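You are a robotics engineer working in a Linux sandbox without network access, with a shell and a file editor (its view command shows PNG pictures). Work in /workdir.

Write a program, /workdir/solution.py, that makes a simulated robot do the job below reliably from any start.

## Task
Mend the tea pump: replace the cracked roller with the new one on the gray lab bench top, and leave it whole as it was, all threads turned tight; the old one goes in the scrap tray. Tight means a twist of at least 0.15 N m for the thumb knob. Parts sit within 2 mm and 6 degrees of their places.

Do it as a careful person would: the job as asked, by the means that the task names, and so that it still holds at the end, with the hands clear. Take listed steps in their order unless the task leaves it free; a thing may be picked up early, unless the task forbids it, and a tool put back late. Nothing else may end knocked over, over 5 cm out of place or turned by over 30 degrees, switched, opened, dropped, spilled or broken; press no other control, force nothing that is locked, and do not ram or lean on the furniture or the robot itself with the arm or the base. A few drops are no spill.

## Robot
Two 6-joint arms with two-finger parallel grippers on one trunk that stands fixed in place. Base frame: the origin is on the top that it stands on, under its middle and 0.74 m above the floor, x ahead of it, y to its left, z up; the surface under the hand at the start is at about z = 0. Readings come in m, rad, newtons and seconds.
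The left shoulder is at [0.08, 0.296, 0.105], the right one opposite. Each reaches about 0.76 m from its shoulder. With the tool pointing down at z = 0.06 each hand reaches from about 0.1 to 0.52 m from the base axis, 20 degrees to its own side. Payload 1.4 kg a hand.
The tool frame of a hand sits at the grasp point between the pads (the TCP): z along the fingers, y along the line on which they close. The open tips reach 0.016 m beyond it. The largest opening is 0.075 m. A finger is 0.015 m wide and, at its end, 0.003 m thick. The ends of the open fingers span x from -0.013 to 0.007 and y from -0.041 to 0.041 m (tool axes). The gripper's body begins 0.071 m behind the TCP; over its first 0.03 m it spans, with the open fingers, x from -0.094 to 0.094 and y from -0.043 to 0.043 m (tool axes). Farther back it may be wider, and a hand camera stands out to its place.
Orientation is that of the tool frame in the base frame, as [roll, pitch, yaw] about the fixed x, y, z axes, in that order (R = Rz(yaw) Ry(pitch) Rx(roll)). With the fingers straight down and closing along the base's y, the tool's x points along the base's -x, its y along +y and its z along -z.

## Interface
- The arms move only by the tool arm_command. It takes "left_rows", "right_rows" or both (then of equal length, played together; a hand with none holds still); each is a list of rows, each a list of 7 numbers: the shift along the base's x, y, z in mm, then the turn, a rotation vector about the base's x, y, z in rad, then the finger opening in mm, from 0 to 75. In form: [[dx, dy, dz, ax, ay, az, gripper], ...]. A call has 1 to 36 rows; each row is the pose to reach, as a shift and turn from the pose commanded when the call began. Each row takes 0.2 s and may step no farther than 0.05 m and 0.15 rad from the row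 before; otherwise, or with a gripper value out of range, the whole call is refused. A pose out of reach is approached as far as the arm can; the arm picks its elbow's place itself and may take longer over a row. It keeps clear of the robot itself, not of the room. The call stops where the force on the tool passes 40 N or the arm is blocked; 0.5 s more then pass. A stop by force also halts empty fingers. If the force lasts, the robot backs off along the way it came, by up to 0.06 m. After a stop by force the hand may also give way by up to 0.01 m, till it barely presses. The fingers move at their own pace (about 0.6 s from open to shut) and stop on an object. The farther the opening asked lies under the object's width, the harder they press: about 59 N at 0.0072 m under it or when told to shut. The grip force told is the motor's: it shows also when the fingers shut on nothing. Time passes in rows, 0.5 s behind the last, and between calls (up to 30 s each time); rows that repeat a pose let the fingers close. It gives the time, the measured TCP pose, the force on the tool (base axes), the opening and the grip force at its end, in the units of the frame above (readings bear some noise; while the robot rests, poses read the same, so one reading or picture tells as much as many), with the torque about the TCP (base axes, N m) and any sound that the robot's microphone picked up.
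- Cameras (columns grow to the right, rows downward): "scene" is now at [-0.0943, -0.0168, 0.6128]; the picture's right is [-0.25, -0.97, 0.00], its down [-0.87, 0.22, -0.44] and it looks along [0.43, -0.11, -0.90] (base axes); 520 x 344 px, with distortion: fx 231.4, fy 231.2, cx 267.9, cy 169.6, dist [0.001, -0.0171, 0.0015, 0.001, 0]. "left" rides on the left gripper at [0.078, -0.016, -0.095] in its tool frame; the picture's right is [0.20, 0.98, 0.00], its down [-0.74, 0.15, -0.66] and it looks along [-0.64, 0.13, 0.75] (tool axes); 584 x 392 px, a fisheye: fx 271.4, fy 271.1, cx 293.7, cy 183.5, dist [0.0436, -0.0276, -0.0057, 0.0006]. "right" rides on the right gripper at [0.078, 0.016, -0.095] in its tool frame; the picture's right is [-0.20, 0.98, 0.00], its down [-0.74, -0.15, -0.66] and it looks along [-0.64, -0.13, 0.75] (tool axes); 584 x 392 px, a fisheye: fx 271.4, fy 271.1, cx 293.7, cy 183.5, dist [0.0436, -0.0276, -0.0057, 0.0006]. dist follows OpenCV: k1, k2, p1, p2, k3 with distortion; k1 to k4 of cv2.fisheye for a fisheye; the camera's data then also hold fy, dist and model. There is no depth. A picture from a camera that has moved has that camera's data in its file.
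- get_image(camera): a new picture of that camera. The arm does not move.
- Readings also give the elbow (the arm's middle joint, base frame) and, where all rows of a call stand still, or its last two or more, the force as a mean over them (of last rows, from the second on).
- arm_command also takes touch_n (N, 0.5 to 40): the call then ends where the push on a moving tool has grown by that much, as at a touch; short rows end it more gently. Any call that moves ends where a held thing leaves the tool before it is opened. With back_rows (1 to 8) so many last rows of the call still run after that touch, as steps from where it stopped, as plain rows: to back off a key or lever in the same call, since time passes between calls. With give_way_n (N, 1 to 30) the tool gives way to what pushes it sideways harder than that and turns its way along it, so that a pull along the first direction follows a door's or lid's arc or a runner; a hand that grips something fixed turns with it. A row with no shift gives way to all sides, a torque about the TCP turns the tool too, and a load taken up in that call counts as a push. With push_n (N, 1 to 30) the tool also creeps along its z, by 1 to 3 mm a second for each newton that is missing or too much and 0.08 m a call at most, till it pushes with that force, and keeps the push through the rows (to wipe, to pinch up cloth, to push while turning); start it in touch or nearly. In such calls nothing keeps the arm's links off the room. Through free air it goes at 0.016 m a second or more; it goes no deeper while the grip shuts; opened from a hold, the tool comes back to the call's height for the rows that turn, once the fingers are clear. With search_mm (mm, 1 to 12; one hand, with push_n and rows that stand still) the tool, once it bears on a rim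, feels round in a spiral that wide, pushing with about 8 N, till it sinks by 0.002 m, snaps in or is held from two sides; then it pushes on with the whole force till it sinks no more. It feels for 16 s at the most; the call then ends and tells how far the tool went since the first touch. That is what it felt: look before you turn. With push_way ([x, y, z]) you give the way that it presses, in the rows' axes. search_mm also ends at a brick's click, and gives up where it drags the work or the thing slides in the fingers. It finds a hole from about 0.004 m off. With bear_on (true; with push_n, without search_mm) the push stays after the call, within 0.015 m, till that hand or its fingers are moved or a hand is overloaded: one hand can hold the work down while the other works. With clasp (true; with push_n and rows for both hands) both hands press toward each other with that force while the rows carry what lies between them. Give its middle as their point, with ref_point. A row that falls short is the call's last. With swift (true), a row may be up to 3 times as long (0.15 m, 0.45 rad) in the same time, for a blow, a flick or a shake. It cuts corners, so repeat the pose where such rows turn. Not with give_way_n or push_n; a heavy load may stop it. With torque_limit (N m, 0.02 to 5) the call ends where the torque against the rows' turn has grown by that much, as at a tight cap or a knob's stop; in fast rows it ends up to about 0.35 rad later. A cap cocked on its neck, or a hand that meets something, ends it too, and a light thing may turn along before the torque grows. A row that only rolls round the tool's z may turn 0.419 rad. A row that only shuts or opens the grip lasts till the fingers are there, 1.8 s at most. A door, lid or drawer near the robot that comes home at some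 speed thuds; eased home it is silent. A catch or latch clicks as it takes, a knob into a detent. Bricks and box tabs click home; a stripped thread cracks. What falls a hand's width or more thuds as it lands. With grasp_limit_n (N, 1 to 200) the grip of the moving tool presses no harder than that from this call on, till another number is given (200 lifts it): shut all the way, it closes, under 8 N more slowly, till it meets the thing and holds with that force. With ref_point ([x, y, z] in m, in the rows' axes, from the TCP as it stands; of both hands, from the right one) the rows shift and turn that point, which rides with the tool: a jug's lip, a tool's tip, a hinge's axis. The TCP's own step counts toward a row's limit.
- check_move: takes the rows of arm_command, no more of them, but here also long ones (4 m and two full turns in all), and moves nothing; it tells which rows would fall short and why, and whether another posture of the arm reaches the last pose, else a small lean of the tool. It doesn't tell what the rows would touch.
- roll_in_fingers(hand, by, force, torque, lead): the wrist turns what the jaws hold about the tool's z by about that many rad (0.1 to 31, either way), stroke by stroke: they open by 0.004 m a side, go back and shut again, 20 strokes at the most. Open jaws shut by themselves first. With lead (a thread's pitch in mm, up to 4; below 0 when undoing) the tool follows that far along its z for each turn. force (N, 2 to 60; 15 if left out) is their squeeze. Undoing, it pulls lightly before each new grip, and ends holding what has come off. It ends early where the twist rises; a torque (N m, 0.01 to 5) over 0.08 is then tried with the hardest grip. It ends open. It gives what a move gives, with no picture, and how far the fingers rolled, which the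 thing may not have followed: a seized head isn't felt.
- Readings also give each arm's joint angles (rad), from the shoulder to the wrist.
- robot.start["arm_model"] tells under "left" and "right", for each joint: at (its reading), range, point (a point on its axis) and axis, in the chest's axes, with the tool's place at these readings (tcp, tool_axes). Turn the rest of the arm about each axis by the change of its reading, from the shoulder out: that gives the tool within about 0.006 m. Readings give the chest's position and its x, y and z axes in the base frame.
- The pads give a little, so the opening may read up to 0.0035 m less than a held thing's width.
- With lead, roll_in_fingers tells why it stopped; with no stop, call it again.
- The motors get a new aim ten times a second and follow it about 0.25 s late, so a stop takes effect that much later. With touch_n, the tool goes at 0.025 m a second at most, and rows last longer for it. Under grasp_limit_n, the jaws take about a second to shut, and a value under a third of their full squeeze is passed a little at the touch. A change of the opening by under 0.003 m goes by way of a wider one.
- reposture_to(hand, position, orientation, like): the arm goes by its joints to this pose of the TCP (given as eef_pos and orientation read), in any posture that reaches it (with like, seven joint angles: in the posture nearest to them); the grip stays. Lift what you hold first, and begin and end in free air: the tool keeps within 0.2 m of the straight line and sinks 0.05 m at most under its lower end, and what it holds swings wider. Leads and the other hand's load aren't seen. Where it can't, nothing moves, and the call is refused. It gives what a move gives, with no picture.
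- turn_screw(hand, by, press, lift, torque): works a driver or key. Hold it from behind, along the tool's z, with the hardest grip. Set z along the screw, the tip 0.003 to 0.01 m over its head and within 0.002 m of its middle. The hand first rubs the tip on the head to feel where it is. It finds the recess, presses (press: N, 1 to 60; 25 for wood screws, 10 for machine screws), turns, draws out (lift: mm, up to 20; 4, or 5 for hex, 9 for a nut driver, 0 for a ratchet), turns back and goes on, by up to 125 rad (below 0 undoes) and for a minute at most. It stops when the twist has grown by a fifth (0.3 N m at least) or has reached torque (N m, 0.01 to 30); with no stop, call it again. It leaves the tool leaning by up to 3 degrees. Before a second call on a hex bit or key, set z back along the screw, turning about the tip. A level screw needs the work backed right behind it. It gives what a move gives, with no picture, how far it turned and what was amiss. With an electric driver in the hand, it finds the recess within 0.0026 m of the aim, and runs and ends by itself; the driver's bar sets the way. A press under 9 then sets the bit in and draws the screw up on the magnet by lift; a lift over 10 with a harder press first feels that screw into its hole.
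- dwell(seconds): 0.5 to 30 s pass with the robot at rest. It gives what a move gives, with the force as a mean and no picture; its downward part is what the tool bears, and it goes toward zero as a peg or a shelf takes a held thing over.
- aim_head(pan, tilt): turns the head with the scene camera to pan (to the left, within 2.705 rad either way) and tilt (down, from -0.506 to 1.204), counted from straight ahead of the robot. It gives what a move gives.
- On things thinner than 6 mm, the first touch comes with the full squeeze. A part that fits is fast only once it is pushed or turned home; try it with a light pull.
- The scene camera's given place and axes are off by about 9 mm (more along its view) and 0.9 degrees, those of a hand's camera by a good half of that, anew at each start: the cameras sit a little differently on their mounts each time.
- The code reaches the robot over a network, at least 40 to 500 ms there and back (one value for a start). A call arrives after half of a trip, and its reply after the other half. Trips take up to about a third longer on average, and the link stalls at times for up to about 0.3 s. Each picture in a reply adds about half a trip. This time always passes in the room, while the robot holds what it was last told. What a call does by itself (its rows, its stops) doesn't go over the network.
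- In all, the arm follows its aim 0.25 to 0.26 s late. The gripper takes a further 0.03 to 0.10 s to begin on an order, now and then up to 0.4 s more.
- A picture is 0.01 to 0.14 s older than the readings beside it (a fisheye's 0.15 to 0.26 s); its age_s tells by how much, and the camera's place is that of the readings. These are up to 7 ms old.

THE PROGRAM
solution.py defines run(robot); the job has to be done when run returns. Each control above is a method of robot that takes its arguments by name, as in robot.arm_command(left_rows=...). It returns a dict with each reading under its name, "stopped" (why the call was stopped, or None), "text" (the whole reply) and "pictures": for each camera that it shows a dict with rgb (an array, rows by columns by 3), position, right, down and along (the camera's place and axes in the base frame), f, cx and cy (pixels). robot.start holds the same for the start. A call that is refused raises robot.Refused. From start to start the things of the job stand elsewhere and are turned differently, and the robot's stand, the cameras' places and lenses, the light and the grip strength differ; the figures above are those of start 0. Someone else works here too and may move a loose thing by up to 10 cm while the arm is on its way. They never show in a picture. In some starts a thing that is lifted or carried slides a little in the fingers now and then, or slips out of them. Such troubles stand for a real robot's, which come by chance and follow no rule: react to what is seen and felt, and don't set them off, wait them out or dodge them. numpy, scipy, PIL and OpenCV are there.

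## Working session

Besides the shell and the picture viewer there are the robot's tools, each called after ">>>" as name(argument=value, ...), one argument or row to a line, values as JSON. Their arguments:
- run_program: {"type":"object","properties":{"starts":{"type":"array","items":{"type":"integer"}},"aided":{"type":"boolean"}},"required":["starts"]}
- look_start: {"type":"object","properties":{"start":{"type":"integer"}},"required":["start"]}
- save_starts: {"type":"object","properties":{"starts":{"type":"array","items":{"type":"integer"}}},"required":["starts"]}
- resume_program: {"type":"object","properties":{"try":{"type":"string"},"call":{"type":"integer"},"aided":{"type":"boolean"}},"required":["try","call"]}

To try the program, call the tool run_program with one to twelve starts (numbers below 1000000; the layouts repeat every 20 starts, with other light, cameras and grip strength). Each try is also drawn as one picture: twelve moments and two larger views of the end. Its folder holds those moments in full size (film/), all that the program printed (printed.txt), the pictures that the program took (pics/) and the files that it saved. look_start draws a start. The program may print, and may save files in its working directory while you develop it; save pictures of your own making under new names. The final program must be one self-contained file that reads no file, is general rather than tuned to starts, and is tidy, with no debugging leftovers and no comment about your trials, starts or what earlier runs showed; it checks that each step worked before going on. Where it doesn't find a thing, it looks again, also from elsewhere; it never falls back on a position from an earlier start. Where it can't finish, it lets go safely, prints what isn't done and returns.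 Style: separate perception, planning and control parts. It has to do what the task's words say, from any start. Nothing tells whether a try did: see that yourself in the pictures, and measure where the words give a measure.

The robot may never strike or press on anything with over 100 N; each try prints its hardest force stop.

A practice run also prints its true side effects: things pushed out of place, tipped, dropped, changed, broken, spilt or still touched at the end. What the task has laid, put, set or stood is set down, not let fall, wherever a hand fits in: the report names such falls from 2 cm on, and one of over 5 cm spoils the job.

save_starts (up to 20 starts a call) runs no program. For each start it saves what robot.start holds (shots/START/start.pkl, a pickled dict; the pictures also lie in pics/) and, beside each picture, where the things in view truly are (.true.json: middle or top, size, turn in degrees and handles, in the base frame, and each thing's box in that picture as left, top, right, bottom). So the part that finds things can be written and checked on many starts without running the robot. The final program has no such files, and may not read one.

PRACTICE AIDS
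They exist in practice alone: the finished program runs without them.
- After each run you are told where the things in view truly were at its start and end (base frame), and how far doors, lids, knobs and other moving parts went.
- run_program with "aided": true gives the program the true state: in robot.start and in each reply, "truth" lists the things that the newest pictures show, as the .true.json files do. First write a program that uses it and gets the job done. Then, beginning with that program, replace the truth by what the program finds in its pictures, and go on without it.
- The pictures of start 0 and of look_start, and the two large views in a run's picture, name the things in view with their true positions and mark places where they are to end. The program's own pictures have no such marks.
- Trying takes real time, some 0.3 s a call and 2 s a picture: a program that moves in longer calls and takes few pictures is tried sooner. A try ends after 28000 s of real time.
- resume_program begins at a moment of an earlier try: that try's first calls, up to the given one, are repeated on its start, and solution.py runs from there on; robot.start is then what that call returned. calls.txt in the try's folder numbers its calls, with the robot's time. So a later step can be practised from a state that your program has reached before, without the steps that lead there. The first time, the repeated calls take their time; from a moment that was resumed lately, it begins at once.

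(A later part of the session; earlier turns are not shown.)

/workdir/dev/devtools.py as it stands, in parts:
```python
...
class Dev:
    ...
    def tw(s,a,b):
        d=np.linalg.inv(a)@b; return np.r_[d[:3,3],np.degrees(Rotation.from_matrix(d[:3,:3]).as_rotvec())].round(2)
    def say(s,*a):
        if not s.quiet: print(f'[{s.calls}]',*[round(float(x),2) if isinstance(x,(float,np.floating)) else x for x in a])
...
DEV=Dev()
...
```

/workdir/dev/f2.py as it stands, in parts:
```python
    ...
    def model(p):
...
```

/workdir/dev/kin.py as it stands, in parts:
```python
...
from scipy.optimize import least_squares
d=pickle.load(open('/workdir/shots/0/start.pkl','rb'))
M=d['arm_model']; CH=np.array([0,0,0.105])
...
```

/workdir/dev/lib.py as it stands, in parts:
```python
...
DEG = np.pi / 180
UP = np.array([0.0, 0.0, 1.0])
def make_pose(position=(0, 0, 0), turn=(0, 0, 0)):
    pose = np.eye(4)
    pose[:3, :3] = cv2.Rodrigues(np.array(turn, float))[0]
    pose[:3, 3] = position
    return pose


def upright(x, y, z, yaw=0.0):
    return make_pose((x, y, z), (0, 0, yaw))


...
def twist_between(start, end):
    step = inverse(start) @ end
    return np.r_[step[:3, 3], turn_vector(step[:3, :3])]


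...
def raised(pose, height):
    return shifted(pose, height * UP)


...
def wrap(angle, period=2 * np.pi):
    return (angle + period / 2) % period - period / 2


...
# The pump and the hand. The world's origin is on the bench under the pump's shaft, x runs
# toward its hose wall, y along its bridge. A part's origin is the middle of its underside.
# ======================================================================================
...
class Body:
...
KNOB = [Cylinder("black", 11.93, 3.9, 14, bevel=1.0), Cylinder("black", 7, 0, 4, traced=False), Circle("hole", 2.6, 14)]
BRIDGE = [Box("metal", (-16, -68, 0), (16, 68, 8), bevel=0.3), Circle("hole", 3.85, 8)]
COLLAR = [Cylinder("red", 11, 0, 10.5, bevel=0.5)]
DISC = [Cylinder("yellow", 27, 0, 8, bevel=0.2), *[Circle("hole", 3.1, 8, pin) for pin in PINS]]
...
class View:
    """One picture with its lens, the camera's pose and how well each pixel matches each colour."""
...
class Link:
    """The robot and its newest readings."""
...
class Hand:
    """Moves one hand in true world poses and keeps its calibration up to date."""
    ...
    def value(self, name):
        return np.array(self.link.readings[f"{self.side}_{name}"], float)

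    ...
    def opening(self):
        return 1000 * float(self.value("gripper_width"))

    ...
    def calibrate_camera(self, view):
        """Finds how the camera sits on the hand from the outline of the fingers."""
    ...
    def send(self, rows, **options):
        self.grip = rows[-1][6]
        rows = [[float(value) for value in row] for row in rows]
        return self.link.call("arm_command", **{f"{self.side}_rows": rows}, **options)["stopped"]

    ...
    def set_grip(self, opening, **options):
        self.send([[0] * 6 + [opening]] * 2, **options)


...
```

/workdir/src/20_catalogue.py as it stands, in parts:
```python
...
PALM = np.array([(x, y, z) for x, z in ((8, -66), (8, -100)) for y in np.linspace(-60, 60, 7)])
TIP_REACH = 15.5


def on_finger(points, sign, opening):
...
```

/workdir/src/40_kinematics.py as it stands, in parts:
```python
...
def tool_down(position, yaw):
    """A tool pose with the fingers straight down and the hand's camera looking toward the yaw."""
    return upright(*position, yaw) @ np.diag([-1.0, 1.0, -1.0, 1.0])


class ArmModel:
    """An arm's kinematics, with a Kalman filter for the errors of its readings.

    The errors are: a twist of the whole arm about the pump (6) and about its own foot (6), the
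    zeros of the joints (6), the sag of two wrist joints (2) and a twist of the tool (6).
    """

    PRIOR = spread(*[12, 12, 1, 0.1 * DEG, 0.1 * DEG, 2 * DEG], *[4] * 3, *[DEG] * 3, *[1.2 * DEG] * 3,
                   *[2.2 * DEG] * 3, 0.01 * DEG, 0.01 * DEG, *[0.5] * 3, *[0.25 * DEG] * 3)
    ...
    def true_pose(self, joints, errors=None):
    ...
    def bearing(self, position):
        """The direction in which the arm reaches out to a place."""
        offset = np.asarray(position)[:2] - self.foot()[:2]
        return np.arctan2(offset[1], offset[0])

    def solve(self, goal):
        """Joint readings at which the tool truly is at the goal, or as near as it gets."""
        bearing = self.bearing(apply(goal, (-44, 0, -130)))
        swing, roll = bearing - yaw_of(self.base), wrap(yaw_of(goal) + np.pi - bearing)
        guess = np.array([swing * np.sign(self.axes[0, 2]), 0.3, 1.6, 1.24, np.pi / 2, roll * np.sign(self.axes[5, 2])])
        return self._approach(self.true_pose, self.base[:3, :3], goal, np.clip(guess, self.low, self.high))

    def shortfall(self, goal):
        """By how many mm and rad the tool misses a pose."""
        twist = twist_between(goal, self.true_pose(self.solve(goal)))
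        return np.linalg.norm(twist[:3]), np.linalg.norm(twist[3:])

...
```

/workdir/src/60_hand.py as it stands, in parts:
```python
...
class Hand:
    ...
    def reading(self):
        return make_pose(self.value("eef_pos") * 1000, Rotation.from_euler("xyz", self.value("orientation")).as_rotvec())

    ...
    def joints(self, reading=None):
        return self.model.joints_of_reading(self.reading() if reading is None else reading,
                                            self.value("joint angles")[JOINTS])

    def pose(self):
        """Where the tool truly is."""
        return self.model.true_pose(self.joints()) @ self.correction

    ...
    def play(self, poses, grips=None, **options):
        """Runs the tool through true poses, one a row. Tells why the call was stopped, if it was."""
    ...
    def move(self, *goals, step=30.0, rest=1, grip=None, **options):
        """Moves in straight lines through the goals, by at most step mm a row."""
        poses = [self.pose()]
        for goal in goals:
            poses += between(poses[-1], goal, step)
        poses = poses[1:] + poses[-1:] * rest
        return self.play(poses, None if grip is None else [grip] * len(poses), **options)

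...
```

```bash
cd /workdir; cat src/60_hand.py dev/devtools.py dev/build.sh dev/mont.py solution.py
```

```text
# ======================================================================================
# Control: one hand
# ======================================================================================

MAX_ROWS = 36


class Failure(Exception):
    """A step that did not work."""


class Link:
    """The robot and its newest readings."""

    def __init__(self, robot):
        self.robot, self.readings = robot, dict(robot.start)

    def call(self, control, **arguments):
        reply = getattr(self.robot, control)(**arguments)
        self.readings.update(reply)
        return reply

    def view(self, camera):
        return View(self.call("get_image", camera=camera)["pictures"][camera])


class Hand:
    """Moves one hand in true world poses and keeps its calibration up to date."""

    def __init__(self, link, side):
        self.link, self.side = link, side
        start = link.readings
        self.model = ArmModel(start["arm_model"][side], np.array(start["chest position"]) * 1000)
        self.given_mount = inverse(self.reading()) @ View(start["pictures"][side]).pose
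        self.mount = self.given_mount
        self.correction = np.eye(4)
        self.grip = 75.0

    def value(self, name):
        return np.array(self.link.readings[f"{self.side}_{name}"], float)

    def reading(self):
        return make_pose(self.value("eef_pos") * 1000, Rotation.from_euler("xyz", self.value("orientation")).as_rotvec())

    def opening(self):
        return 1000 * float(self.value("gripper_width"))

    def joints(self, reading=None):
        return self.model.joints_of_reading(self.reading() if reading is None else reading,
                                            self.value("joint angles")[JOINTS])

    def pose(self):
        """Where the tool truly is."""
        return self.model.true_pose(self.joints()) @ self.correction

    def calibrate_camera(self, view):
        """Finds how the camera sits on the hand from the outline of the fingers."""
        view.pose = self.given_mount
        fit = fit_outline(view, Body(finger_outline(self.opening()), np.eye(4)), spread(5, 4, 6, *[0.35 * DEG] * 3),
                          reaches=(40, 20, 12, 6, 4, 4))
        if fit.support > 0.7:
            self.mount = inverse(fit.pose) @ self.given_mount
        return fit.support > 0.7

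    def look(self, standing, held=None, pressing=False):
        """Takes a picture and places it in the world by the pump, where that is in sight."""
        view = self.link.view(self.side)
        joints = self.joints(view.pose @ inverse(self.given_mount))
        tool = self.model.true_pose(joints)
        view.pose = tool @ self.mount
        view.hide_hand(tool, self.opening())
        if held is not None:
            view.hide(apply(tool, held), 4)
        prior = self.model.uncertainty(joints, play=6.0 if pressing else 1.0)
        rough = np.trace(prior[3:, 3:]) > DEG ** 2
        fit = fit_outline(view, PUMP, prior, standing, (44, 24, 12, 5, 4) if rough else (10, 5, 4))
        view.anchored = fit.matched >= 40 and fit.support > 0.5
        if view.anchored:
            tool = inverse(fit.pose) @ tool
            view.pose = tool @ self.mount
            if not pressing:
                self.model.learn(joints, tool, 4 * fit.covariance)
        self.correction = inverse(self.model.true_pose(joints)) @ tool
        DEV.say('look', self.side, fit.matched, fit.traced, 'innov', DEV.tw(fit.pose @ tool, tool), 'corr', DEV.tw(np.eye(4), self.correction))  #DEV
        return view

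    def play(self, poses, grips=None, **options):
        """Runs the tool through true poses, one a row. Tells why the call was stopped, if it was."""
        grips = [self.grip] * len(poses) if grips is None else grips
        aims = [self.model.read_pose(self.model.solve(pose @ inverse(self.correction))) for pose in poses]
        origin = self.reading()
        for first in range(0, len(aims), MAX_ROWS):
            batch = aims[first:first + MAX_ROWS]
            rows = [[*(aim[:3, 3] - origin[:3, 3]), *turn_vector(aim[:3, :3] @ origin[:3, :3].T), grip]
                    for aim, grip in zip(batch, grips[first:])]
            stopped = self.send(rows, **options)
            if stopped:
                return stopped
            origin = batch[-1]
        return None

    def send(self, rows, **options):
        self.grip = rows[-1][6]
        rows = [[float(value) for value in row] for row in rows]
        return self.link.call("arm_command", **{f"{self.side}_rows": rows}, **options)["stopped"]

    def move(self, *goals, step=30.0, rest=1, grip=None, **options):
        """Moves in straight lines through the goals, by at most step mm a row."""
        poses = [self.pose()]
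        for goal in goals:
            poses += between(poses[-1], goal, step)
        poses = poses[1:] + poses[-1:] * rest
        return self.play(poses, None if grip is None else [grip] * len(poses), **options)

    def set_grip(self, opening, **options):
        self.send([[0] * 6 + [opening]] * 2, **options)


def between(start, goal, step, turn_step=0.11):
    """Poses along the straight way to the goal, the start left out."""
    shift, turn = goal[:3, 3] - start[:3, 3], turn_vector(start[:3, :3].T @ goal[:3, :3])
    count = int(max(1, np.ceil(np.linalg.norm(shift) / step), np.ceil(np.linalg.norm(turn) / turn_step)))
    return [shifted(start @ make_pose(turn=share * turn), share * shift) for share in np.linspace(0, 1, count + 1)[1:]]
import numpy as np, cv2, os, pickle, sys
from scipy.spatial.transform import Rotation
np.set_printoptions(suppress=True,linewidth=170,precision=2)
class Dev:
    def __init__(s): s.calls=0; s.pics=0; s.on=False; s.log=[]; s.n=0; s.quiet=False; s.t=0
    def tw(s,a,b):
        d=np.linalg.inv(a)@b; return np.r_[d[:3,3],np.degrees(Rotation.from_matrix(d[:3,:3]).as_rotvec())].round(2)
    def say(s,*a):
        if not s.quiet: print(f'[{s.calls}]',*[round(float(x),2) if isinstance(x,(float,np.floating)) else x for x in a])
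    def fit(s,view,body,res):
        if not hasattr(view,'fits'): view.fits=[]; view.call=s.calls
        view.fits.append((res.debug[0].pixels,res.debug[1]))
        if s.on:
            os.makedirs('ov',exist_ok=True); cv2.imwrite(f'ov/{view.call:04d}.jpg',s.draw(view)[...,::-1],[1,92])
    def draw(s,view,crop=None,z=2):
        crop=crop or (0,0,view.rgb.shape[1],view.rgb.shape[0])
        im=cv2.resize(view.rgb[crop[1]:crop[3],crop[0]:crop[2]].astype(np.uint8),None,fx=z,fy=z,interpolation=cv2.INTER_CUBIC)
        for px,ws in getattr(view,'fits',[]):
            for u,w in zip(px,ws):
                p=((u+0.5-crop[:2])*z-0.5); cv2.circle(im,(int(round(p[0])),int(round(p[1]))),1,(0,255,0) if w>0.15 else (255,0,255),-1)
        return im
    def keep(s,name,obj):
        if s.on: os.makedirs('st',exist_ok=True); pickle.dump(obj,open(f'st/{s.calls:04d}_{name}.pkl','wb'))
    def wrap(s,robot):
        s.on=True; s.calls=0; s.log=[]
        class W:
            start=robot.start; Refused=robot.Refused
            def __getattr__(self,n):
                if n.startswith('__'): raise AttributeError(n)
                def f(**k):
                    r=getattr(robot,n)(**k); s.calls+=1
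                    os.makedirs('raw',exist_ok=True)
                    if r.get('pictures'): pickle.dump(r,open(f'raw/{s.calls:04d}.pkl','wb'))
                    else:
                        with open('raw/moves.pkl','ab') as o: pickle.dump((s.calls,n,k,r),o)
                    if r.get('truth'): s.truth=r['truth']
                    extra=[l for l in r['text'].split('\n') if not l.startswith(('time_s','left_','right_','chest','head pan','taken','left joints','right joints'))]
                    if extra: s.say('   TEXT',n,' | '.join(extra))
                    return r
                return f
        return W()
DEV=Dev()
def tile(ims,out,cols=2):
    while len(ims)%cols: ims=ims+[ims[0]*0]
    cv2.imwrite(out,np.vstack([np.hstack(ims[i:i+cols]) for i in range(0,len(ims),cols)])[...,::-1])
#!/bin/bash
# dev library = all sources with the DEV lines
cd /workdir; (echo "from devtools import DEV"; cat src/*.py) > dev/lib.py
import sys
from PIL import Image, ImageDraw
def mont(files,out,cols=3,scale=1.0,crop=None):
    ims=[]
    for f in files:
        im=Image.open(f).convert('RGB')
        if crop: im=im.crop(crop)
        im=im.resize((int(im.width*scale),int(im.height*scale)),Image.LANCZOS)
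        ImageDraw.Draw(im).text((4,4),f.split('/')[-1],fill=(255,0,255)); ims.append(im)
    w=max(i.width for i in ims);h=max(i.height for i in ims)
    W=Image.new('RGB',(w*cols,h*((len(ims)+cols-1)//cols)))
    for k,i in enumerate(ims): W.paste(i,((k%cols)*w,(k//cols)*h))
    W.save(out)
if __name__=='__main__':
    a=sys.argv[1:]; crop=None
    if a[0].count(',')==3: crop=tuple(map(int,a.pop(0).split(',')))
    mont(a[3:],a[0],int(a[1]),float(a[2]),crop)
import sys; sys.path.insert(0,'/workdir/dev')
from lib import *
def run(robot):
    robot=DEV.wrap(robot); link=Link(robot); say=DEV.say
    P=np.array([t for t in robot.start['truth'] if t['name']=='bearing bridge'][0]['centre'])*1000
    def truth(n): return [((np.array(t['centre'])*1000-[P[0],P[1],0]).round(0),t['yaw'],t['tilt']) for t in DEV.truth if t['name']==n]
    H={s:Hand(link,s) for s in('left','right')}
    for s,h in H.items():
        h.model.base=upright(-P[0],-P[1],0); say(h.calibrate_camera(View(robot.start['pictures'][s])))
    st=[Body(BRIDGE,upright(0,0,108)),Body(DISC,upright(0,0,89))]+[Body(KNOB,upright(*s,116)) for s in STUDS]
    h=H['right']; h.move(tool_down((280-P[0],-280-P[1],165),0))
    for p,yaw in (((-30,-30,180),0.2),((0,-20,175),1.5),((0,-56,160),0.7)):
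        h.move(tool_down(p,yaw),rest=3); h.look(st)
    g=tool_down((0,-56,119+TIP_REACH),0.0)
    h.move(raised(g,16),grip=36); h.look(st); h.move(g,step=5); h.move(g); h.look(st); say('at',DEV.tw(g,h.pose()))
    z=119+TIP_REACH; A=np.pi/2; n=14
    h.set_grip(36,grasp_limit_n=40)
    for k in range(30):
        h.set_grip(0); w=h.opening()
        stop=h.play([tool_down((0,-56,z+0.25*i/n),A*i/n) for i in range(1,n+1)])
        e=DEV.tw(tool_down((0,-56,z+.25),A),h.pose()); f=h.value('contact_force'); tq=h.value('wrist_torque')
        z0=h.pose()[2,3]; p=h.pose(); h.move(raised(p,5),step=3); dz=h.pose()[2,3]-z0; f2=h.value('contact_force')
        if k%2: link.view('right')
        say(k,link.readings['time_s'],stop,w,e,f,tq,'pull',dz,f2,truth('thumb knob')[1:])
        if dz>3.5: break
        h.send([[0,0,-5,0,0,0,0]]); h.set_grip(34); z+=0.22
        h.move(tool_down((0,-56,z),0)); h.move(tool_down((0,-56,z),0))
    h.move(raised(h.pose(),8),step=3); h.look(st,pressing=True); say(truth('thumb knob'))
    h.move(raised(h.pose(),12),step=3); h.look(st,pressing=True); say(truth('thumb knob'))
```

```bash
cd /workdir; ls runs/006_start0 runs/006_start0/ov; python3 dev/mont.py v/a.png 1 1 runs/006_start0/ov/0221.jpg runs/006_start0/ov/0223.jpg; tail -5 runs/006_start0/printed.txt; cat shots/0/pics/000_scene.true.json | head -c 3500
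```

```text
runs/006_start0:
calls.txt
film
film.png
ov
pics
printed.txt
raw
solution.py

runs/006_start0/ov:
0000.jpg
0003.jpg
0005.jpg
0007.jpg
0009.jpg
0012.jpg
0221.jpg
0223.jpg
[219] 27 402.6 None 22.3 [ 0.34 -0.13 -0.35 -0.53  0.07  0.61] [0.3 0.6 1.8] [ 0.03  0.05 -0.07] pull 3.51 [-1.  -0.6 -0.3] [(array([  0., -55., 132.]), -105.0, 1)]
[221] look right 237 239 innov [ 0.12 -0.1  -0.09 -0.   -0.29  0.07] corr [ 0.12 -0.1  -0.09 -0.   -0.29  0.07]
[221] [(array([  0.,  56., 123.]), -90.0, 0), (array([  1., -55., 140.]), -105.0, 1)]
[223] look right 242 243 innov [ 0.09 -0.16 -0.   -0.03 -0.3   0.07] corr [ 0.09 -0.16 -0.   -0.03 -0.3   0.07]
[223] [(array([  0.,  56., 123.]), -90.0, 0), (array([  0., -55., 153.]), -105.0, 1)]
{"time_s": 0.0, "things": [{"name": "roller", "centre": [0.278, 0.053, 0.012], "size": [0.018, 0.017, 0.024], "yaw": 44.0, "tilt": 0, "foot_top_z": [0.0, 0.024], "box": [213, 148, 222, 158]}, {"name": "rotor disc", "centre": [0.285, -0.075, 0.093], "size": [0.054, 0.053, 0.008], "yaw": -90.0, "tilt": 0, "foot_top_z": [0.089, 0.097], "box": [249, 126, 268, 135]}, {"name": "bearing bridge", "centre": [0.285, -0.075, 0.112], "size": [0.136, 0.032, 0.008], "yaw": -90.0, "tilt": 0, "foot_top_z": [0.108, 0.116], "box": [231, 114, 284, 133]}, {"name": "thumb knob", "centre": [0.285, -0.019, 0.123], "size": [0.024, 0.024, 0.014], "yaw": -90.0, "tilt": 0, "foot_top_z": [0.116, 0.13], "box": [232, 119, 241, 128]}, {"name": "thumb knob", "centre": [0.285, -0.131, 0.123], "size": [0.024, 0.024, 0.014], "yaw": -90.0, "tilt": 0, "foot_top_z": [0.116, 0.13], "box": [273, 111, 283, 120]}, {"name": "cracked roller", "centre": [0.266, -0.075, 0.077], "size": [0.018, 0.017, 0.024], "yaw": -90.0, "tilt": 0, "foot_top_z": [0.065, 0.089], "box": [257, 135, 263, 140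]}, {"name": "scrap tray", "top": [0.22, -0.221, 0.004], "size": [0.072, 0.102], "yaw": -118.0}, {"name": "sample cup", "centre": [0.435, -0.383, 0.049], "size": [0.049, 0.048, 0.047], "yaw": -90.0, "tilt": 0, "foot_top_z": [0.025, 0.072], "box": [333, 70, 348, 88]}, {"name": "cup lid", "centre": [0.33, -0.377, 0.007], "size": [0.054, 0.053, 0.013], "yaw": -90.0, "tilt": 0, "foot_top_z": [0.0, 0.013], "box": [337, 107, 354, 122]}, {"name": "sample cup", "centre": [0.435, -0.458, 0.049], "size": [0.049, 0.048, 0.047], "yaw": -90.0, "tilt": 0, "foot_top_z": [0.025, 0.072], "box": [353, 68, 362, 84]}, {"name": "leaflet", "centre": [0.478, 0.043, 0.133], "size": [0.42, 0.193, 0.265], "yaw": -91.0, "tilt": 0, "foot_top_z": [0.0, 0.265], "box": [121, 6, 279, 139]}, {"name": "cup lid", "centre": [0.243, -0.377, 0.007], "size": [0.054, 0.053, 0.013], "yaw": -90.0, "tilt": 0, "foot_top_z": [0.0, 0.013], "box": [346, 128, 359, 144]}, {"name": "scrap tray", "centre": [0.22, -0.221, 0.013], "size": [0.08, 0.11, 0.025], "yaw": -118.0, "tilt": 0, "foot_top_z": [0.0, 0.025], "box": [295, 132, 328, 171]}, {"name": "sample cup", "centre": [0.435, -0.533, 0.049], "size": [0.049, 0.048, 0.047], "yaw": -90.0, "tilt": 0, "foot_top_z": [0.025, 0.072]}, {"name": "sample cup", "centre": [0.435, -0.608, 0.049], "size": [0.049, 0.048, 0.047], "yaw": -90.0, "tilt": 0, "foot_top_z": [0.025, 0.072]}, {"name": "tasting board", "centre": [0.285, -0.595, 0.016], "size": [0.31, 0.14, 0.032], "yaw": -90.0, "tilt": 0, "foot_top_z": [0.0, 0.032], "box": [360, 83, 470, 137]}]}
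```

View /workdir/v/a.png

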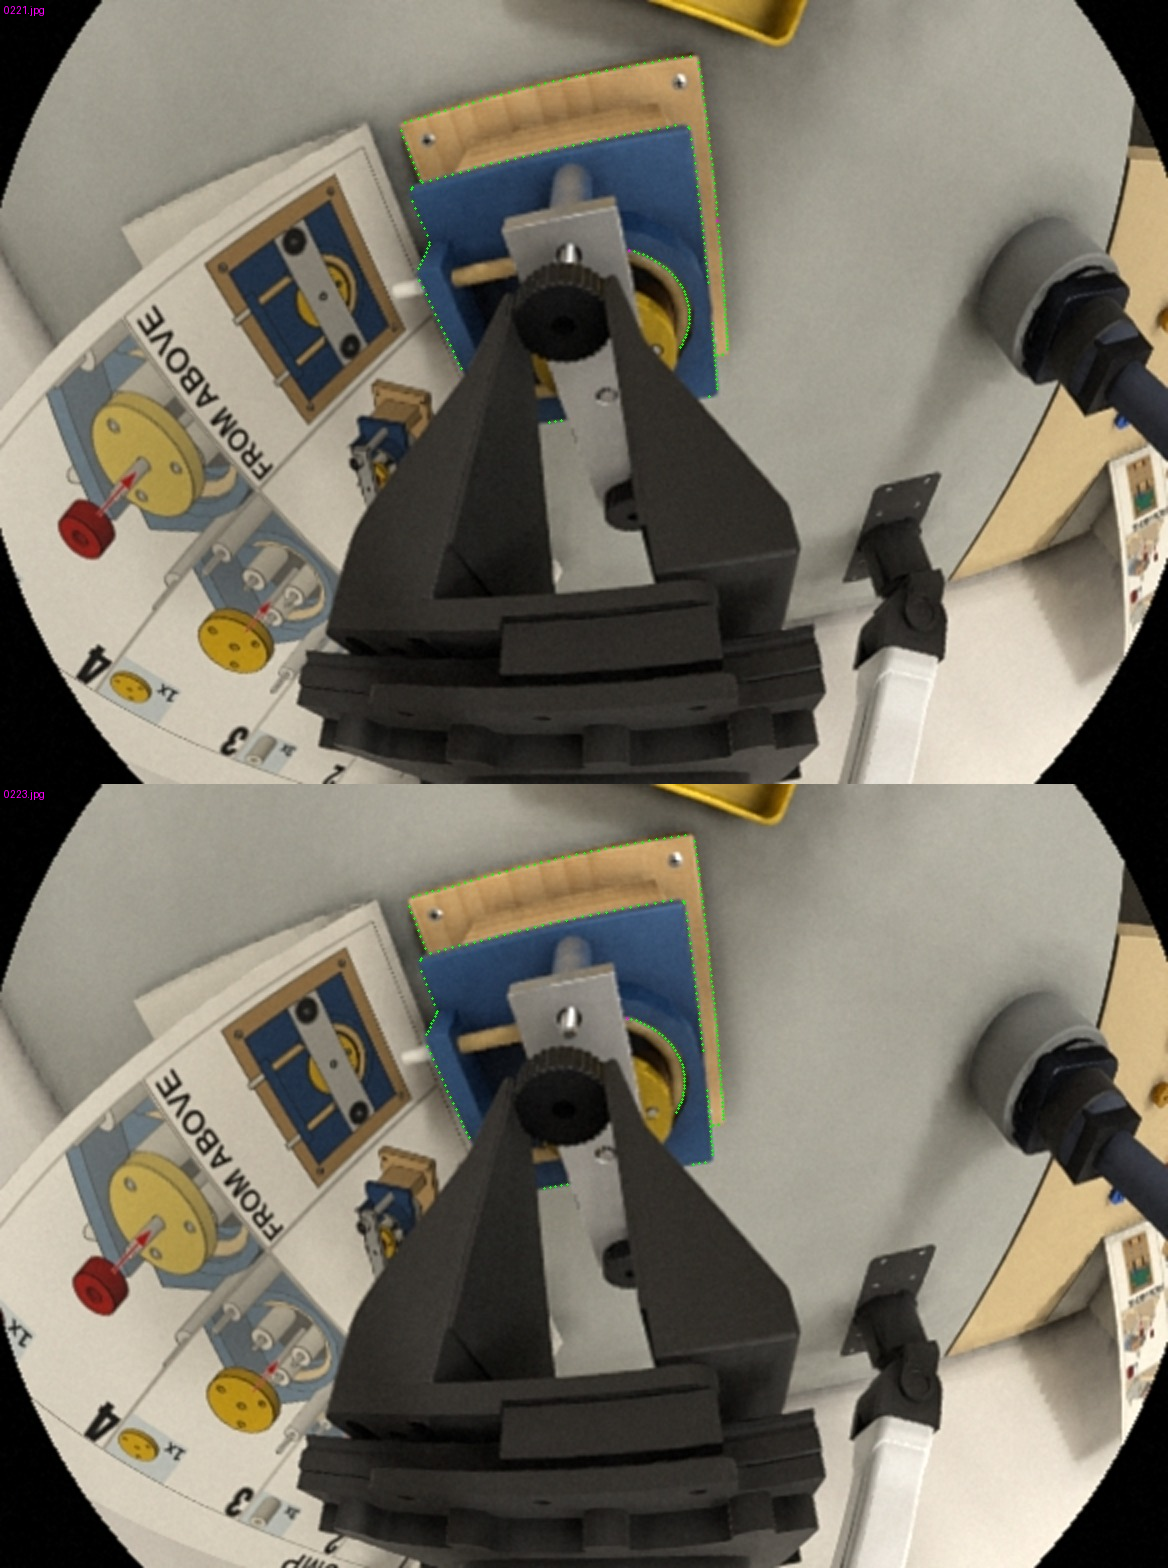

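View /workdir/start0/pics/000_scene.png

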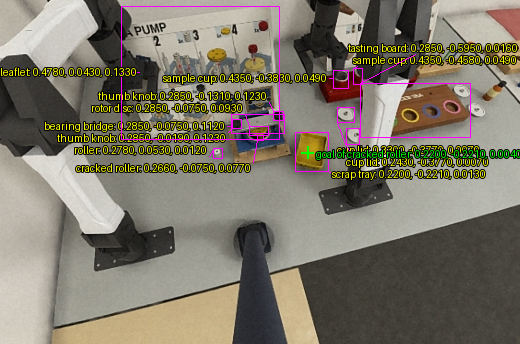

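```bash
cd /workdir; python3 dev/mont.py 470,150,670,380 v/a.png 2 3 runs/006_start0/ov/0221.jpg runs/006_start0/ov/0223.jpg; cat runs/006_start0/printed.txt | tail -32 | cut -c1-200
```

```text
[16] 0 27.1 None 23.0 [ 0.16 -0.43 -0.17 -0.64 -0.01  1.01] [-1.   2.   1.3] [ 0.06 -0.48 -0.09] pull 0.32 [ 0.7  0.1 -2.3] [(array([  0., -56., 123.]), 0.0, 0)]
[24] 1 40.8 None 23.0 [ 0.17  0.07 -0.64 -0.52 -0.12  1.01] [0.3 0.5 2.4] [-0.03 -0.05 -0.05] pull 0.2 [-2.  -1.2 -1.6] [(array([  0., -56., 123.]), 89.0, 0)]
[31] 2 55.0 None 23.0 [-0.16  0.05 -0.57 -0.18  0.08  0.73] [-0.1 -0.5 -0.1] [ 0.06 -0.19 -0.04] pull 0.38 [-2.4 -2.1 -3.2] [(array([  0., -56., 123.]), 179.0, 0)]
[39] 3 68.8 None 23.0 [ 1.48 -0.13  0.29 -0.65  0.16  1.24] [2.4 4.6 1. ] [-0.22 -0.34 -0.07] pull -0.1 [-2.4 -2.2 -5.5] [(array([  0., -56., 124.]), -92.0, 0)]
[46] 4 82.6 None 22.8 [ 1.05  0.25 -0.53 -0.25  0.19  0.79] [1.8 2.8 2. ] [-0.18 -0.16 -0.09] pull -0.01 [-1.2 -0.7 -5. ] [(array([  0., -56., 124.]), -4.0, 0)]
[54] 5 96.3 None 22.8 [-0.45  0.06 -0.19 -0.41  0.06  0.9 ] [1.  0.6 0.3] [-0.01 -0.17 -0.05] pull 0.4 [-2.  -1.4 -5.6] [(array([  0., -56., 124.]), 84.0, 0)]
[61] 6 110.3 None 22.8 [ 0.74 -0.14  0.12 -0.24  0.03  0.62] [1.4 2.8 2. ] [-0.11 -0.08 -0.05] pull 0.48 [ 0.6 -0.6 -3.9] [(array([  0., -56., 124.]), 173.0, 0)]
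[69] 7 124.0 None 22.7 [-0.03 -0.02 -0.21 -0.38 -0.34  1.13] [-0.2  1.4  0.8] [-0.07 -0.2  -0.04] pull 0.19 [-1.7 -0.5 -4.7] [(array([  0., -56., 124.]), -99.0, 0)]
[76] 8 138.0 None 22.5 [ 0.24  0.25 -0.55 -0.12  0.03  0.62] [-0.5 -0.6 -0.1] [ 0.06 -0.13 -0.03] pull 0.3 [-1.8 -1.9 -0.2] [(array([  0., -56., 125.]), -10.0, 0)]
[84] 9 151.5 None 22.5 [ 0.13 -0.33  0.61 -0.71 -0.05  0.32] [-2.1 -1.  -0.4] [ 0.03 -0.32  0.03] pull -0.21 [-1.3 -1.6 -5.6] [(array([  0., -56., 125.]), 78.0, 0)]
[91] 10 165.5 None 22.4 [ 0.36  0.15  0.69 -0.6   0.44  1.13] [-0.9  1.3  0.1] [-0.04 -0.26 -0.05] pull 0.28 [-2.3 -0.6 -6. ] [(array([  0., -56., 125.]), 166.0, 0)]
[99] 11 179.5 None 22.3 [ 0.27  0.28 -0.33 -0.69 -0.02  1.13] [-1.2  0.3  0.1] [-0.08 -0.37 -0.06] pull 0.21 [ 0.   0.  -0.6] [(array([  0., -56., 125.]), -105.0, 0)]
[106] 12 193.5 None 22.3 [-0.05  0.07 -0.55  0.01 -0.36  0.62] [2.4 2.6 3.5] [-0.06  0.21 -0.08] pull 0.28 [-0.3 -0.1 -2.1] [(array([  0., -56., 125.]), -16.0, 0)]
[114] 13 207.4 None 22.3 [-0.57  0.06 -0.83 -0.11 -0.3   0.33] [2.9 2.6 3.2] [-0.1   0.12 -0.07] pull 0.1 [-0.4 -1.8 -3.6] [(array([  0., -56., 126.]), 74.0, 0)]
[121] 14 221.9 None 22.4 [ 0.16  0.17 -0.8  -0.65  0.16  1.01] [1.8 1.2 2.1] [-0.08 -0.28 -0.06] pull 0.2 [-1.8 -1.6 -2. ] [(array([  0., -56., 126.]), 163.0, 0)]
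[129] 15 235.6 None 22.5 [ 0.55  0.16  0.   -0.3   0.07  0.85] [4.1 2.3 1.5] [ 0.01  0.02 -0.07] pull -0.11 [-1.1 -2.5 -5.1] [(array([  0., -56., 126.]), -108.0, 0)]
[136] 16 249.5 None 22.5 [ 0.35  0.08 -1.46  0.01 -0.36  0.74] [3.6 2.3 3.4] [-0.09  0.12 -0.09] pull 0.08 [-0.2 -1.7 -0.4] [(array([  0., -56., 126.]), -18.0, 0)]
[144] 17 263.2 None 22.5 [-0.28  0.34 -0.1  -0.02  0.21  0.51] [1.8 2.  1.8] [-0.08 -0.17 -0.09] pull 0.18 [-2.  -0.9 -6.3] [(array([  0., -56., 126.]), 72.0, 0)]
[151] 18 277.1 None 22.4 [ 0.96 -0.22 -0.42 -0.41  0.01  1.02] [-2.  -1.2 -0.4] [ 0.04 -0.27 -0.03] pull -0.01 [-2.1 -2.4 -4.1] [(array([  0., -56., 127.]), 162.0, 0)]
[159] 19 290.8 None 22.4 [-0.15  0.07 -0.52 -0.41  0.17  1.02] [1.6 2.  1.6] [-0.06  0.06 -0.04] pull 0.09 [-0.4 -0.7 -2.3] [(array([  0., -56., 127.]), -108.0, 0)]
[166] 20 305.2 None 22.4 [-0.46 -0.02 -0.07 -0.28 -0.38  0.56] [2.  1.7 2. ] [-0.09  0.05 -0.08] pull 0.39 [ 0.6 -0.5 -3.6] [(array([  0., -56., 127.]), -17.0, 0)]
[174] 21 319.0 None 22.3 [ 0.45  0.08 -0.85 -0.28 -0.32  0.5 ] [-2.3 -1.   0.6] [-0.02 -0.02 -0.07] pull 0.21 [-0.5 -0.9 -4.2] [(array([  0., -56., 127.]), 74.0, 0)]
[181] 22 333.2 None 22.4 [-0.34  0.17  0.05 -0.17 -0.1   1.02] [ 0.4 -0.4  0.6] [ 0.14 -0.18 -0.03] pull 0.18 [-0.7  0.1 -2.3] [(array([  0., -56., 127.]), 163.0, 0)]
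[189] 23 347.1 None 22.4 [ 0.44  0.16 -0.15 -0.43  0.3   0.73] [0.5 0.2 0.3] [ 0.07 -0.21 -0.08] pull 0.19 [-1.1 -1.5 -3.6] [(array([  0., -56., 128.]), -107.0, 0)]
[196] 24 360.9 None 22.4 [-0.65 -0.02 -0.38 -0.51 -0.22  0.73] [1.4 0.6 1.7] [ 0.   -0.03 -0.03] pull 2.71 [ 0.2  0.1 -1.6] [(array([  0., -56., 130.]), -18.0, 0)]
[204] 25 374.6 None 22.4 [ 0.85  0.47 -0.48 -0.05 -0.31  0.62] [-0.4 -2.4 -0.7] [-0.05 -0.05 -0.02] pull 2.82 [-0.8 -1.  -1. ] [(array([  0., -56., 130.]), 72.0, 1)]
[211] 26 388.6 None 22.4 [-0.17  0.07 -0.06 -0.23 -0.31  0.33] [ 0.1 -0.2  0.8] [ 0.01 -0.02 -0.03] pull 2.79 [ 0.  -0.1 -0.2] [(array([ -1., -56., 131.]), 162.0, 1)]
[219] 27 402.6 None 22.3 [ 0.34 -0.13 -0.35 -0.53  0.07  0.61] [0.3 0.6 1.8] [ 0.03  0.05 -0.07] pull 3.51 [-1.  -0.6 -0.3] [(array([  0., -55., 132.]), -105.0, 1)]
[221] look right 237 239 innov [ 0.12 -0.1  -0.09 -0.   -0.29  0.07] corr [ 0.12 -0.1  -0.09 -0.   -0.29  0.07]
[221] [(array([  0.,  56., 123.]), -90.0, 0), (array([  1., -55., 140.]), -105.0, 1)]
[223] look right 242 243 innov [ 0.09 -0.16 -0.   -0.03 -0.3   0.07] corr [ 0.09 -0.16 -0.   -0.03 -0.3   0.07]
[223] [(array([  0.,  56., 123.]), -90.0, 0), (array([  0., -55., 153.]), -105.0, 1)]
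```

View /workdir/v/a.png

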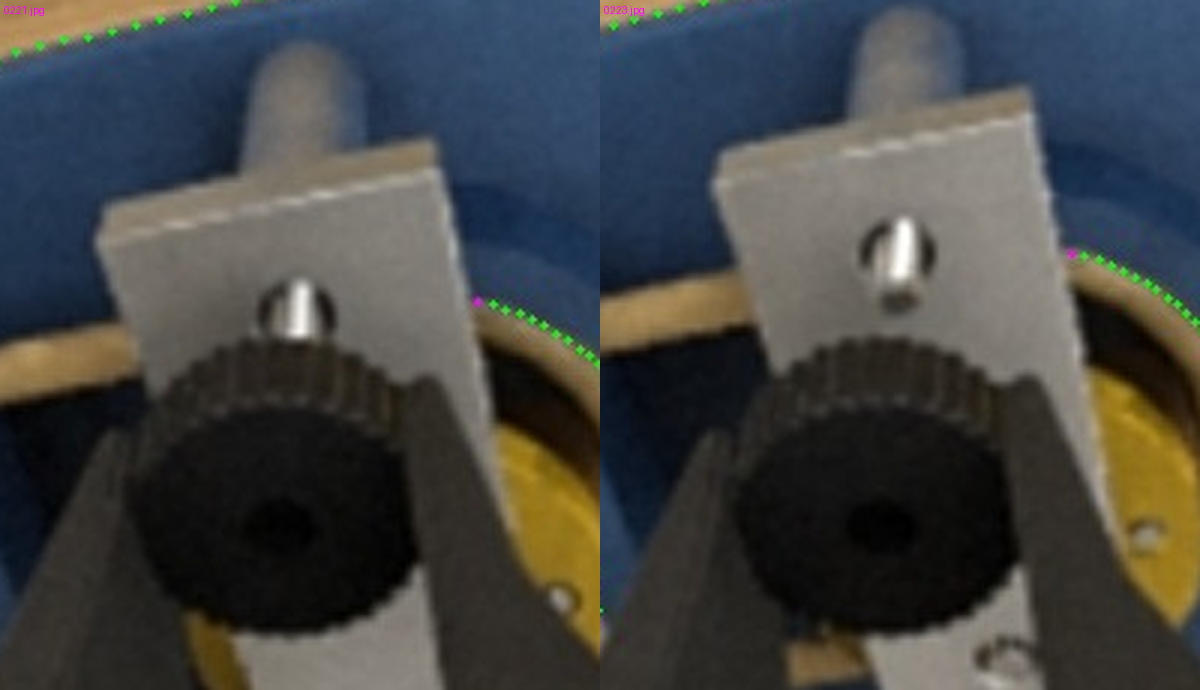

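```bash
cd /workdir; python3 - <<'E'
import re
p='src/60_hand.py'; s=open(p).read()
s=s.replace('''        self.grip = 75.0
''','''        self.aim, self.grip = self.reading(), 75.0
''')
s=s.replace('''    def play(self, poses, grips=None, **options):
        """Runs the tool through true poses, one a row. Tells why the call was stopped, if it was."""''','''    def play(self, poses, grips=None, touching=False, **options):
        """Runs the tool through true poses, one a row. Tells why the call was stopped, if it was.

        In free air the rows count from the reading, which makes up for sag and friction. In touch
        they count from the last aim, so that no push builds up.
        """''')
s=s.replace('''        origin = self.reading()
        for first''','''        origin = self.aim if touching else self.reading()
        for first''')
s=s.replace('''            if stopped:
                return stopped
            origin = batch[-1]
''','''            self.aim = origin = self.reading() if stopped else batch[-1]
            if stopped:
                return stopped
''')
s=s.replace('''    def move(self, *goals, step=30.0, rest=1, grip=None, **options):
        """Moves in straight lines through the goals, by at most step mm a row."""
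        poses = [self.pose()]''','''    def move(self, *goals, step=30.0, rest=1, grip=None, touching=False, **options):
        """Moves in straight lines through the goals, by at most step mm a row."""
        poses = [self.pose(self.aim if touching else None)]''')
s=s.replace('''[grip] * len(poses), **options)''','''[grip] * len(poses), touching, **options)''')
s=s.replace('''    def pose(self):
        """Where the tool truly is."""
        return self.model.true_pose(self.joints()) @ self.correction''','''    def pose(self, reading=None):
        """Where the tool truly is."""
        return self.model.true_pose(self.joints(reading)) @ self.correction''')
open(p,'w').write(s)
p='src/40_kinematics.py'; s=open(p).read()
s=s.replace('''class ArmModel:''','''def pinching(point, yaw, lean=0.0):
    """The tool pose that has a point between the fingertips, leaning about the line on which they close."""
    return tool_down(point + 5 * abs(np.sin(lean)) * UP, yaw) @ make_pose(turn=(0, -lean, 0)) @ make_pose(-PINCH)


class ArmModel:''')
open(p,'w').write(s)
p='src/20_catalogue.py'; s=open(p).read()
s=s.replace('''TIP_REACH = 15.5
''','''TIP_REACH = 15.5
PINCH = np.array([0.0, 0.0, TIP_REACH - 4])
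''')
open(p,'w').write(s)
E
bash dev/build.sh; cd dev; python3 - <<'E'
from lib import *
import pickle,json,time
for n in range(20):
    st=pickle.load(open(f'../shots/{n}/start.pkl','rb'))
    T={}
    for c in ('scene','left','right'):
        for t in json.load(open(f'../shots/{n}/pics/000_{c}.true.json'))['things']:
            if 'centre' in t: T.setdefault(t['name'],t)
    c=lambda k: (np.array(T[k]['centre'][:2])*1000).round().astype(int).tolist() if k in T else None
    print(n,'pump',c('bearing bridge'),'roller',c('roller'),'tray',c('scrap tray'),T['scrap tray']['yaw'],'leaf',c('leaflet'),T['leaflet']['yaw'])
st=pickle.load(open('../shots/0/start.pkl','rb'))
m=ArmModel(st['arm_model']['right'],np.array(st['chest position'])*1000)
p=np.array([285,-19,140.]); b=m.bearing(p)
print(m.low,m.high)
for lean in (0,10,20):
    t=time.time()
    print(lean,[ (y,round(m.solve(pinching(p,b+y*DEG,lean*DEG))[3],2),round(m.shortfall(pinching(p,b+y*DEG,lean*DEG))[1]/DEG,1)) for y in (-110,-90,-60,-30,0,30,60,90,110)],time.time()-t)
print(pinching(p,0,0.3))
E
```

```text
0 pump [285, -75] roller [278, 53] tray [220, -221] -118.0 leaf [478, 43] -91.0
1 pump [285, -125] roller [107, 81] tray [319, 44] -108.0 leaf [567, -38] -95.0
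2 pump [185, -125] roller [297, -102] tray [231, -276] -81.0 leaf [465, -7] -79.0
3 pump [285, -25] roller [143, 15] tray [400, -177] -92.0 leaf [598, -95] -86.0Traceback (most recent call last):
  File "<stdin>", line 10, in <module>
KeyError: 'scrap tray'
```

```bash
cd /workdir/dev; cat > truth.py <<'E'
import pickle,json,numpy as np
def things(n):
    T={}
    for c in ('scene','left','right'):
        for t in json.load(open(f'/workdir/shots/{n}/pics/000_{c}.true.json'))['things']:
            t=dict(t); t.setdefault('centre',t.get('top')); T.setdefault(t['name'],t)
    return T
def start(n): return pickle.load(open(f'/workdir/shots/{n}/start.pkl','rb'))
E
python3 - <<'E'
from lib import *
from truth import *
import pickle,json,time
for n in range(20):
    T=things(n)
    c=lambda k: ((np.array(T[k]['centre'][:2])*1000).round().astype(int).tolist(),T[k]['yaw']) if k in T else None
    print(n,'pump',c('bearing bridge')[0],'roller',c('roller'),'tray',c('scrap tray'),'leaf',c('leaflet'))
st=pickle.load(open('../shots/0/start.pkl','rb'))
m=ArmModel(st['arm_model']['right'],np.array(st['chest position'])*1000)
p=np.array([285,-19,129.]); b=m.bearing(p)
print(m.low,m.high)
for lean in (0,10,20):
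    t=time.time()
    print(lean,np.array([ (y,m.solve(pinching(p,b+y*DEG,lean*DEG))[3],m.shortfall(pinching(p,b+y*DEG,lean*DEG))[1]/DEG) for y in (-110,-90,-60,-30,0,30,60,90,110)]).T,time.time()-t)
print(pinching(p,0,0.3))
E
```

```text
0 pump [285, -75] roller ([278, 53], 44.0) tray ([220, -221], -118.0) leaf ([478, 43], -91.0)
1 pump [285, -125] roller ([107, 81], -138.0) tray ([319, 44], -108.0) leaf ([567, -38], -95.0)
2 pump [185, -125] roller ([297, -102], 107.0) tray ([231, -276], -81.0) leaf ([465, -7], -79.0)
3 pump [285, -25] roller ([143, 15], 63.0) tray ([400, -177], -92.0) leaf ([598, -95], -86.0)
4 pump [235, 75] roller ([225, 212], -163.0) tray ([266, -75], -89.0) leaf ([579, -445], -90.0)
5 pump [285, 25] roller ([295, 165], 16.0) tray ([303, -175], -109.0) leaf ([629, -495], -90.0)
6 pump [285, 25] roller ([290, 186], -116.0) tray ([306, -166], -114.0) leaf ([532, 66], -88.0)
7 pump [235, -125] roller ([184, 128], -130.0) tray ([233, -320], -74.0) leaf ([484, -132], -98.0)
8 pump [285, -25] roller ([402, 85], 115.0) tray ([253, -182], -76.0) leaf ([581, -56], -85.0)
9 pump [285, -25] roller ([296, 100], -9.0) tray ([263, -170], -101.0) leaf ([510, 26], -82.0)
10 pump [285, 75] roller ([179, -16], 156.0) tray ([255, -103], -92.0) leaf ([558, 185], -82.0)
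11 pump [235, -75] roller ([306, 84], -102.0) tray ([269, -242], -73.0) leaf ([455, -15], -88.0)
12 pump [185, -75] roller ([66, -65], -85.0) tray ([168, -233], -89.0) leaf ([457, 74], -103.0)
13 pump [285, 75] roller ([159, 51], -124.0) tray ([289, -97], -62.0) leaf ([557, 84], -88.0)
14 pump [285, -25] roller ([257, 162], -12.0) tray ([297, -218], -93.0) leaf ([560, 106], -87.0)
15 pump [285, 75] roller ([176, -1], 44.0) tray ([297, -104], 62.0) leaf None
16 pump [285, 75] roller ([431, 157], -76.0) tray ([286, -71], -88.0) leaf ([596, 153], -98.0)
17 pump [285, 75] roller ([137, 209], -82.0) tray ([205, -83], -113.0) leaf ([629, -445], -90.0)
18 pump [285, -25] roller ([280, 106], -137.0) tray ([284, -174], -113.0) leaf ([579, -54], -99.0)
19 pump [285, 75] roller ([156, 99], -159.0) tray ([224, -90], 59.0) leaf ([629, -445], -90.0)
[-2.58 -1.53  0.04 -1.53  0.04 -2.05] [3.01 2.05 3.05 1.53 3.1  2.05]
0 [[-110.    -90.    -60.    -30.      0.     30.     60.     90.    110.  ]
 [   1.42    1.44    1.48    1.52    1.53    1.52    1.48    1.44    1.42]
 [   0.      0.      0.      0.      0.      0.      0.      0.      0.  ]] 0.06809067726135254
10 [[-110.    -90.    -60.    -30.      0.     30.     60.     90.    110.  ]
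 [   1.52    1.46    1.37    1.31    1.28    1.31    1.37    1.46    1.52]
 [   0.      0.      0.      0.      0.      0.      0.      0.      0.  ]] 0.06784319877624512
20 [[-110.    -90.    -60.    -30.      0.     30.     60.     90.    110.  ]
 [   1.53    1.49    1.27    1.11    1.05    1.11    1.27    1.49    1.53]
 [   4.02    0.      0.      0.      0.      0.      0.      0.      4.02]] 0.07019352912902832
[[ -0.96   0.     0.3  281.6 ]
 [  0.     1.     0.   -19.  ]
 [ -0.3    0.    -0.96 141.46]
 [  0.     0.     0.     1.  ]]
```

```bash
cd /workdir; cat > solution.py <<'E'
import sys; sys.path.insert(0,'/workdir/dev')
from lib import *
import pickle
def run(robot):
    robot=DEV.wrap(robot); link=Link(robot); say=DEV.say
    first=pickle.load(open('/workdir/shots/0/start.pkl','rb'))
    P=np.array([285.,-75])
    def truth(n): return [((np.array(t['centre'])*1000-[P[0],P[1],0]).round(0).tolist(),t['yaw'],t['tilt']) for t in DEV.truth if t['name']==n and 'centre' in t]
    link.readings=dict(first)
    h=Hand(link,'right'); h.model.base=upright(-P[0],-P[1],0); say(h.calibrate_camera(View(first['pictures']['right'])))
    h.grip=0; h.send([[0,0,0,0,0,0,0]])
    on={'bridge':Body(BRIDGE,upright(0,0,108)),'disc':Body(DISC,upright(0,0,89)),'collar':Body(COLLAR,upright(0,0,97)),'knob':Body(KNOB,upright(0,56,116))}
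    log=[]
    def look(tag,**k):
        v=h.look(list(on.values()),**k); log.append((DEV.calls,tag,v.pose,h.pose(),h.opening(),v.anchored)); pickle.dump(log,open('log.pkl','wb'))
    def settle(g,tol=0.6):
        for _ in range(4):
            if np.linalg.norm(twist_between(g,h.pose())[:3])<tol: break
            h.move(g)
    def high(g): return raised(g,165-g[2,3])
    def put(name,xy,pinch,yaw,width,z=0):
        g=pinching((*xy,z+pinch),yaw)
        h.move(high(h.pose()),high(g),raised(g,40)); look(name+' over'); h.move(raised(g,8),step=10); look(name+' near')
        h.move(raised(g,-2),step=3); say('put',DEV.tw(g,h.pose()),h.value('contact_force')); look(name+' down',pressing=True); say(truth(name))
        h.set_grip(width+14); h.move(raised(g,30),step=8); look(name+' parked'); h.move(raised(g,100),grip=75); look(name+' high'); say(truth(name))
    def take(name,key,p,yaw,width,lift):
        g=pinching(p,yaw)
        h.move(high(h.pose()),high(g),grip=width+14); look(name+' before'); h.move(raised(g,12),step=10); look(name+' hover'); settle(raised(g,12)); h.move(g,step=4); settle(g); look(name+' at')
        h.set_grip(0); say('width',h.opening(),DEV.tw(g,h.pose())); on.pop(key,None); look(name+' shut',pressing=True)
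        say(h.move(raised(g,lift),step=4),h.value('contact_force'),h.opening()); look(name+' lifted'); say(truth(name))
    put('thumb knob',(-110,-40),7,np.pi/2,24)
    b=h.model.bearing((0,56)); A=110*DEG; y0=b-A/2; lean=8*DEG; z=123
    g=pinching((0,56,z),y0,lean); h.move(high(h.pose()),high(g),grip=36); look('k'); h.move(raised(g,14),step=8); look('k'); h.move(g,step=4); settle(g); look('k')
    for k in range(30):
        n=14; rise=0.8*A/2/np.pi
        arc=[pinching((0,56,z+rise*i/n),y0+A*i/n,lean) for i in range(n+1)]
        up=raised(arc[-1],5)
        stop=h.play(arc[:1]+arc+[up,up],[36]+[0]*(n+3)); e=DEV.tw(arc[-1],h.pose()); dz=h.pose()[2,3]-arc[-1][2,3]
        say(k,link.readings['time_s'],stop,h.opening(),e,dz,h.value('contact_force'))
        if dz>2.5: break
        z+=rise
        back=[pinching((0,56,z),y0+A*i/n,lean) for i in range(n,-1,-1)]
        h.play(back[:1]+back+back[-1:],[0]+[36]*(n+2),touching=True)
        if k%4==3: look('k'); say(truth('thumb knob'))
    on.pop('knob'); h.move(raised(h.pose(),15),step=4); look('knob lifted')
    def lean_put():
        g=pinching((-110,10,7),np.pi/2,lean)
        h.move(high(h.pose()),high(g),raised(g,10)); look('k near'); h.move(raised(g,-2),step=3); h.set_grip(38); h.move(raised(g,30),step=8); look('k parked'); say(truth('thumb knob'))
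    lean_put()
    def survey(tag):
        h.move(high(h.pose()),grip=75)
        for p,yaw in (((15,0,150),0),((0,-20,150),np.pi/2),((0,30,150),np.pi/2),((-10,-20,150),2.4),((10,-40,150),-0.6)):
            h.move(tool_down(p,yaw)); look(tag)
    survey('s bridge')
    take('bearing bridge','bridge',(0,0,108+5.3),np.pi/2,32,28); put('bearing bridge',(-180,-30),5.3,np.pi/2,32); survey('s collar')
    take('shaft collar','collar',(0,0,97+5.5),0.3,22,32); put('shaft collar',(-110,60),5.5,np.pi/2,22); survey('s disc')
    take('rotor disc','disc',(0,0,89+5.3),0.3,54,40); put('rotor disc',(-120,130),5.3,np.pi/2,54); survey('s roller')
    take('cracked roller','',(-19,0,65+18.5),0,16,45); put('cracked roller',(-65,-146),18.5,np.pi/2,18,4); survey('s pin')
    say(DEV.truth)
E
```

```text
(no output)
```

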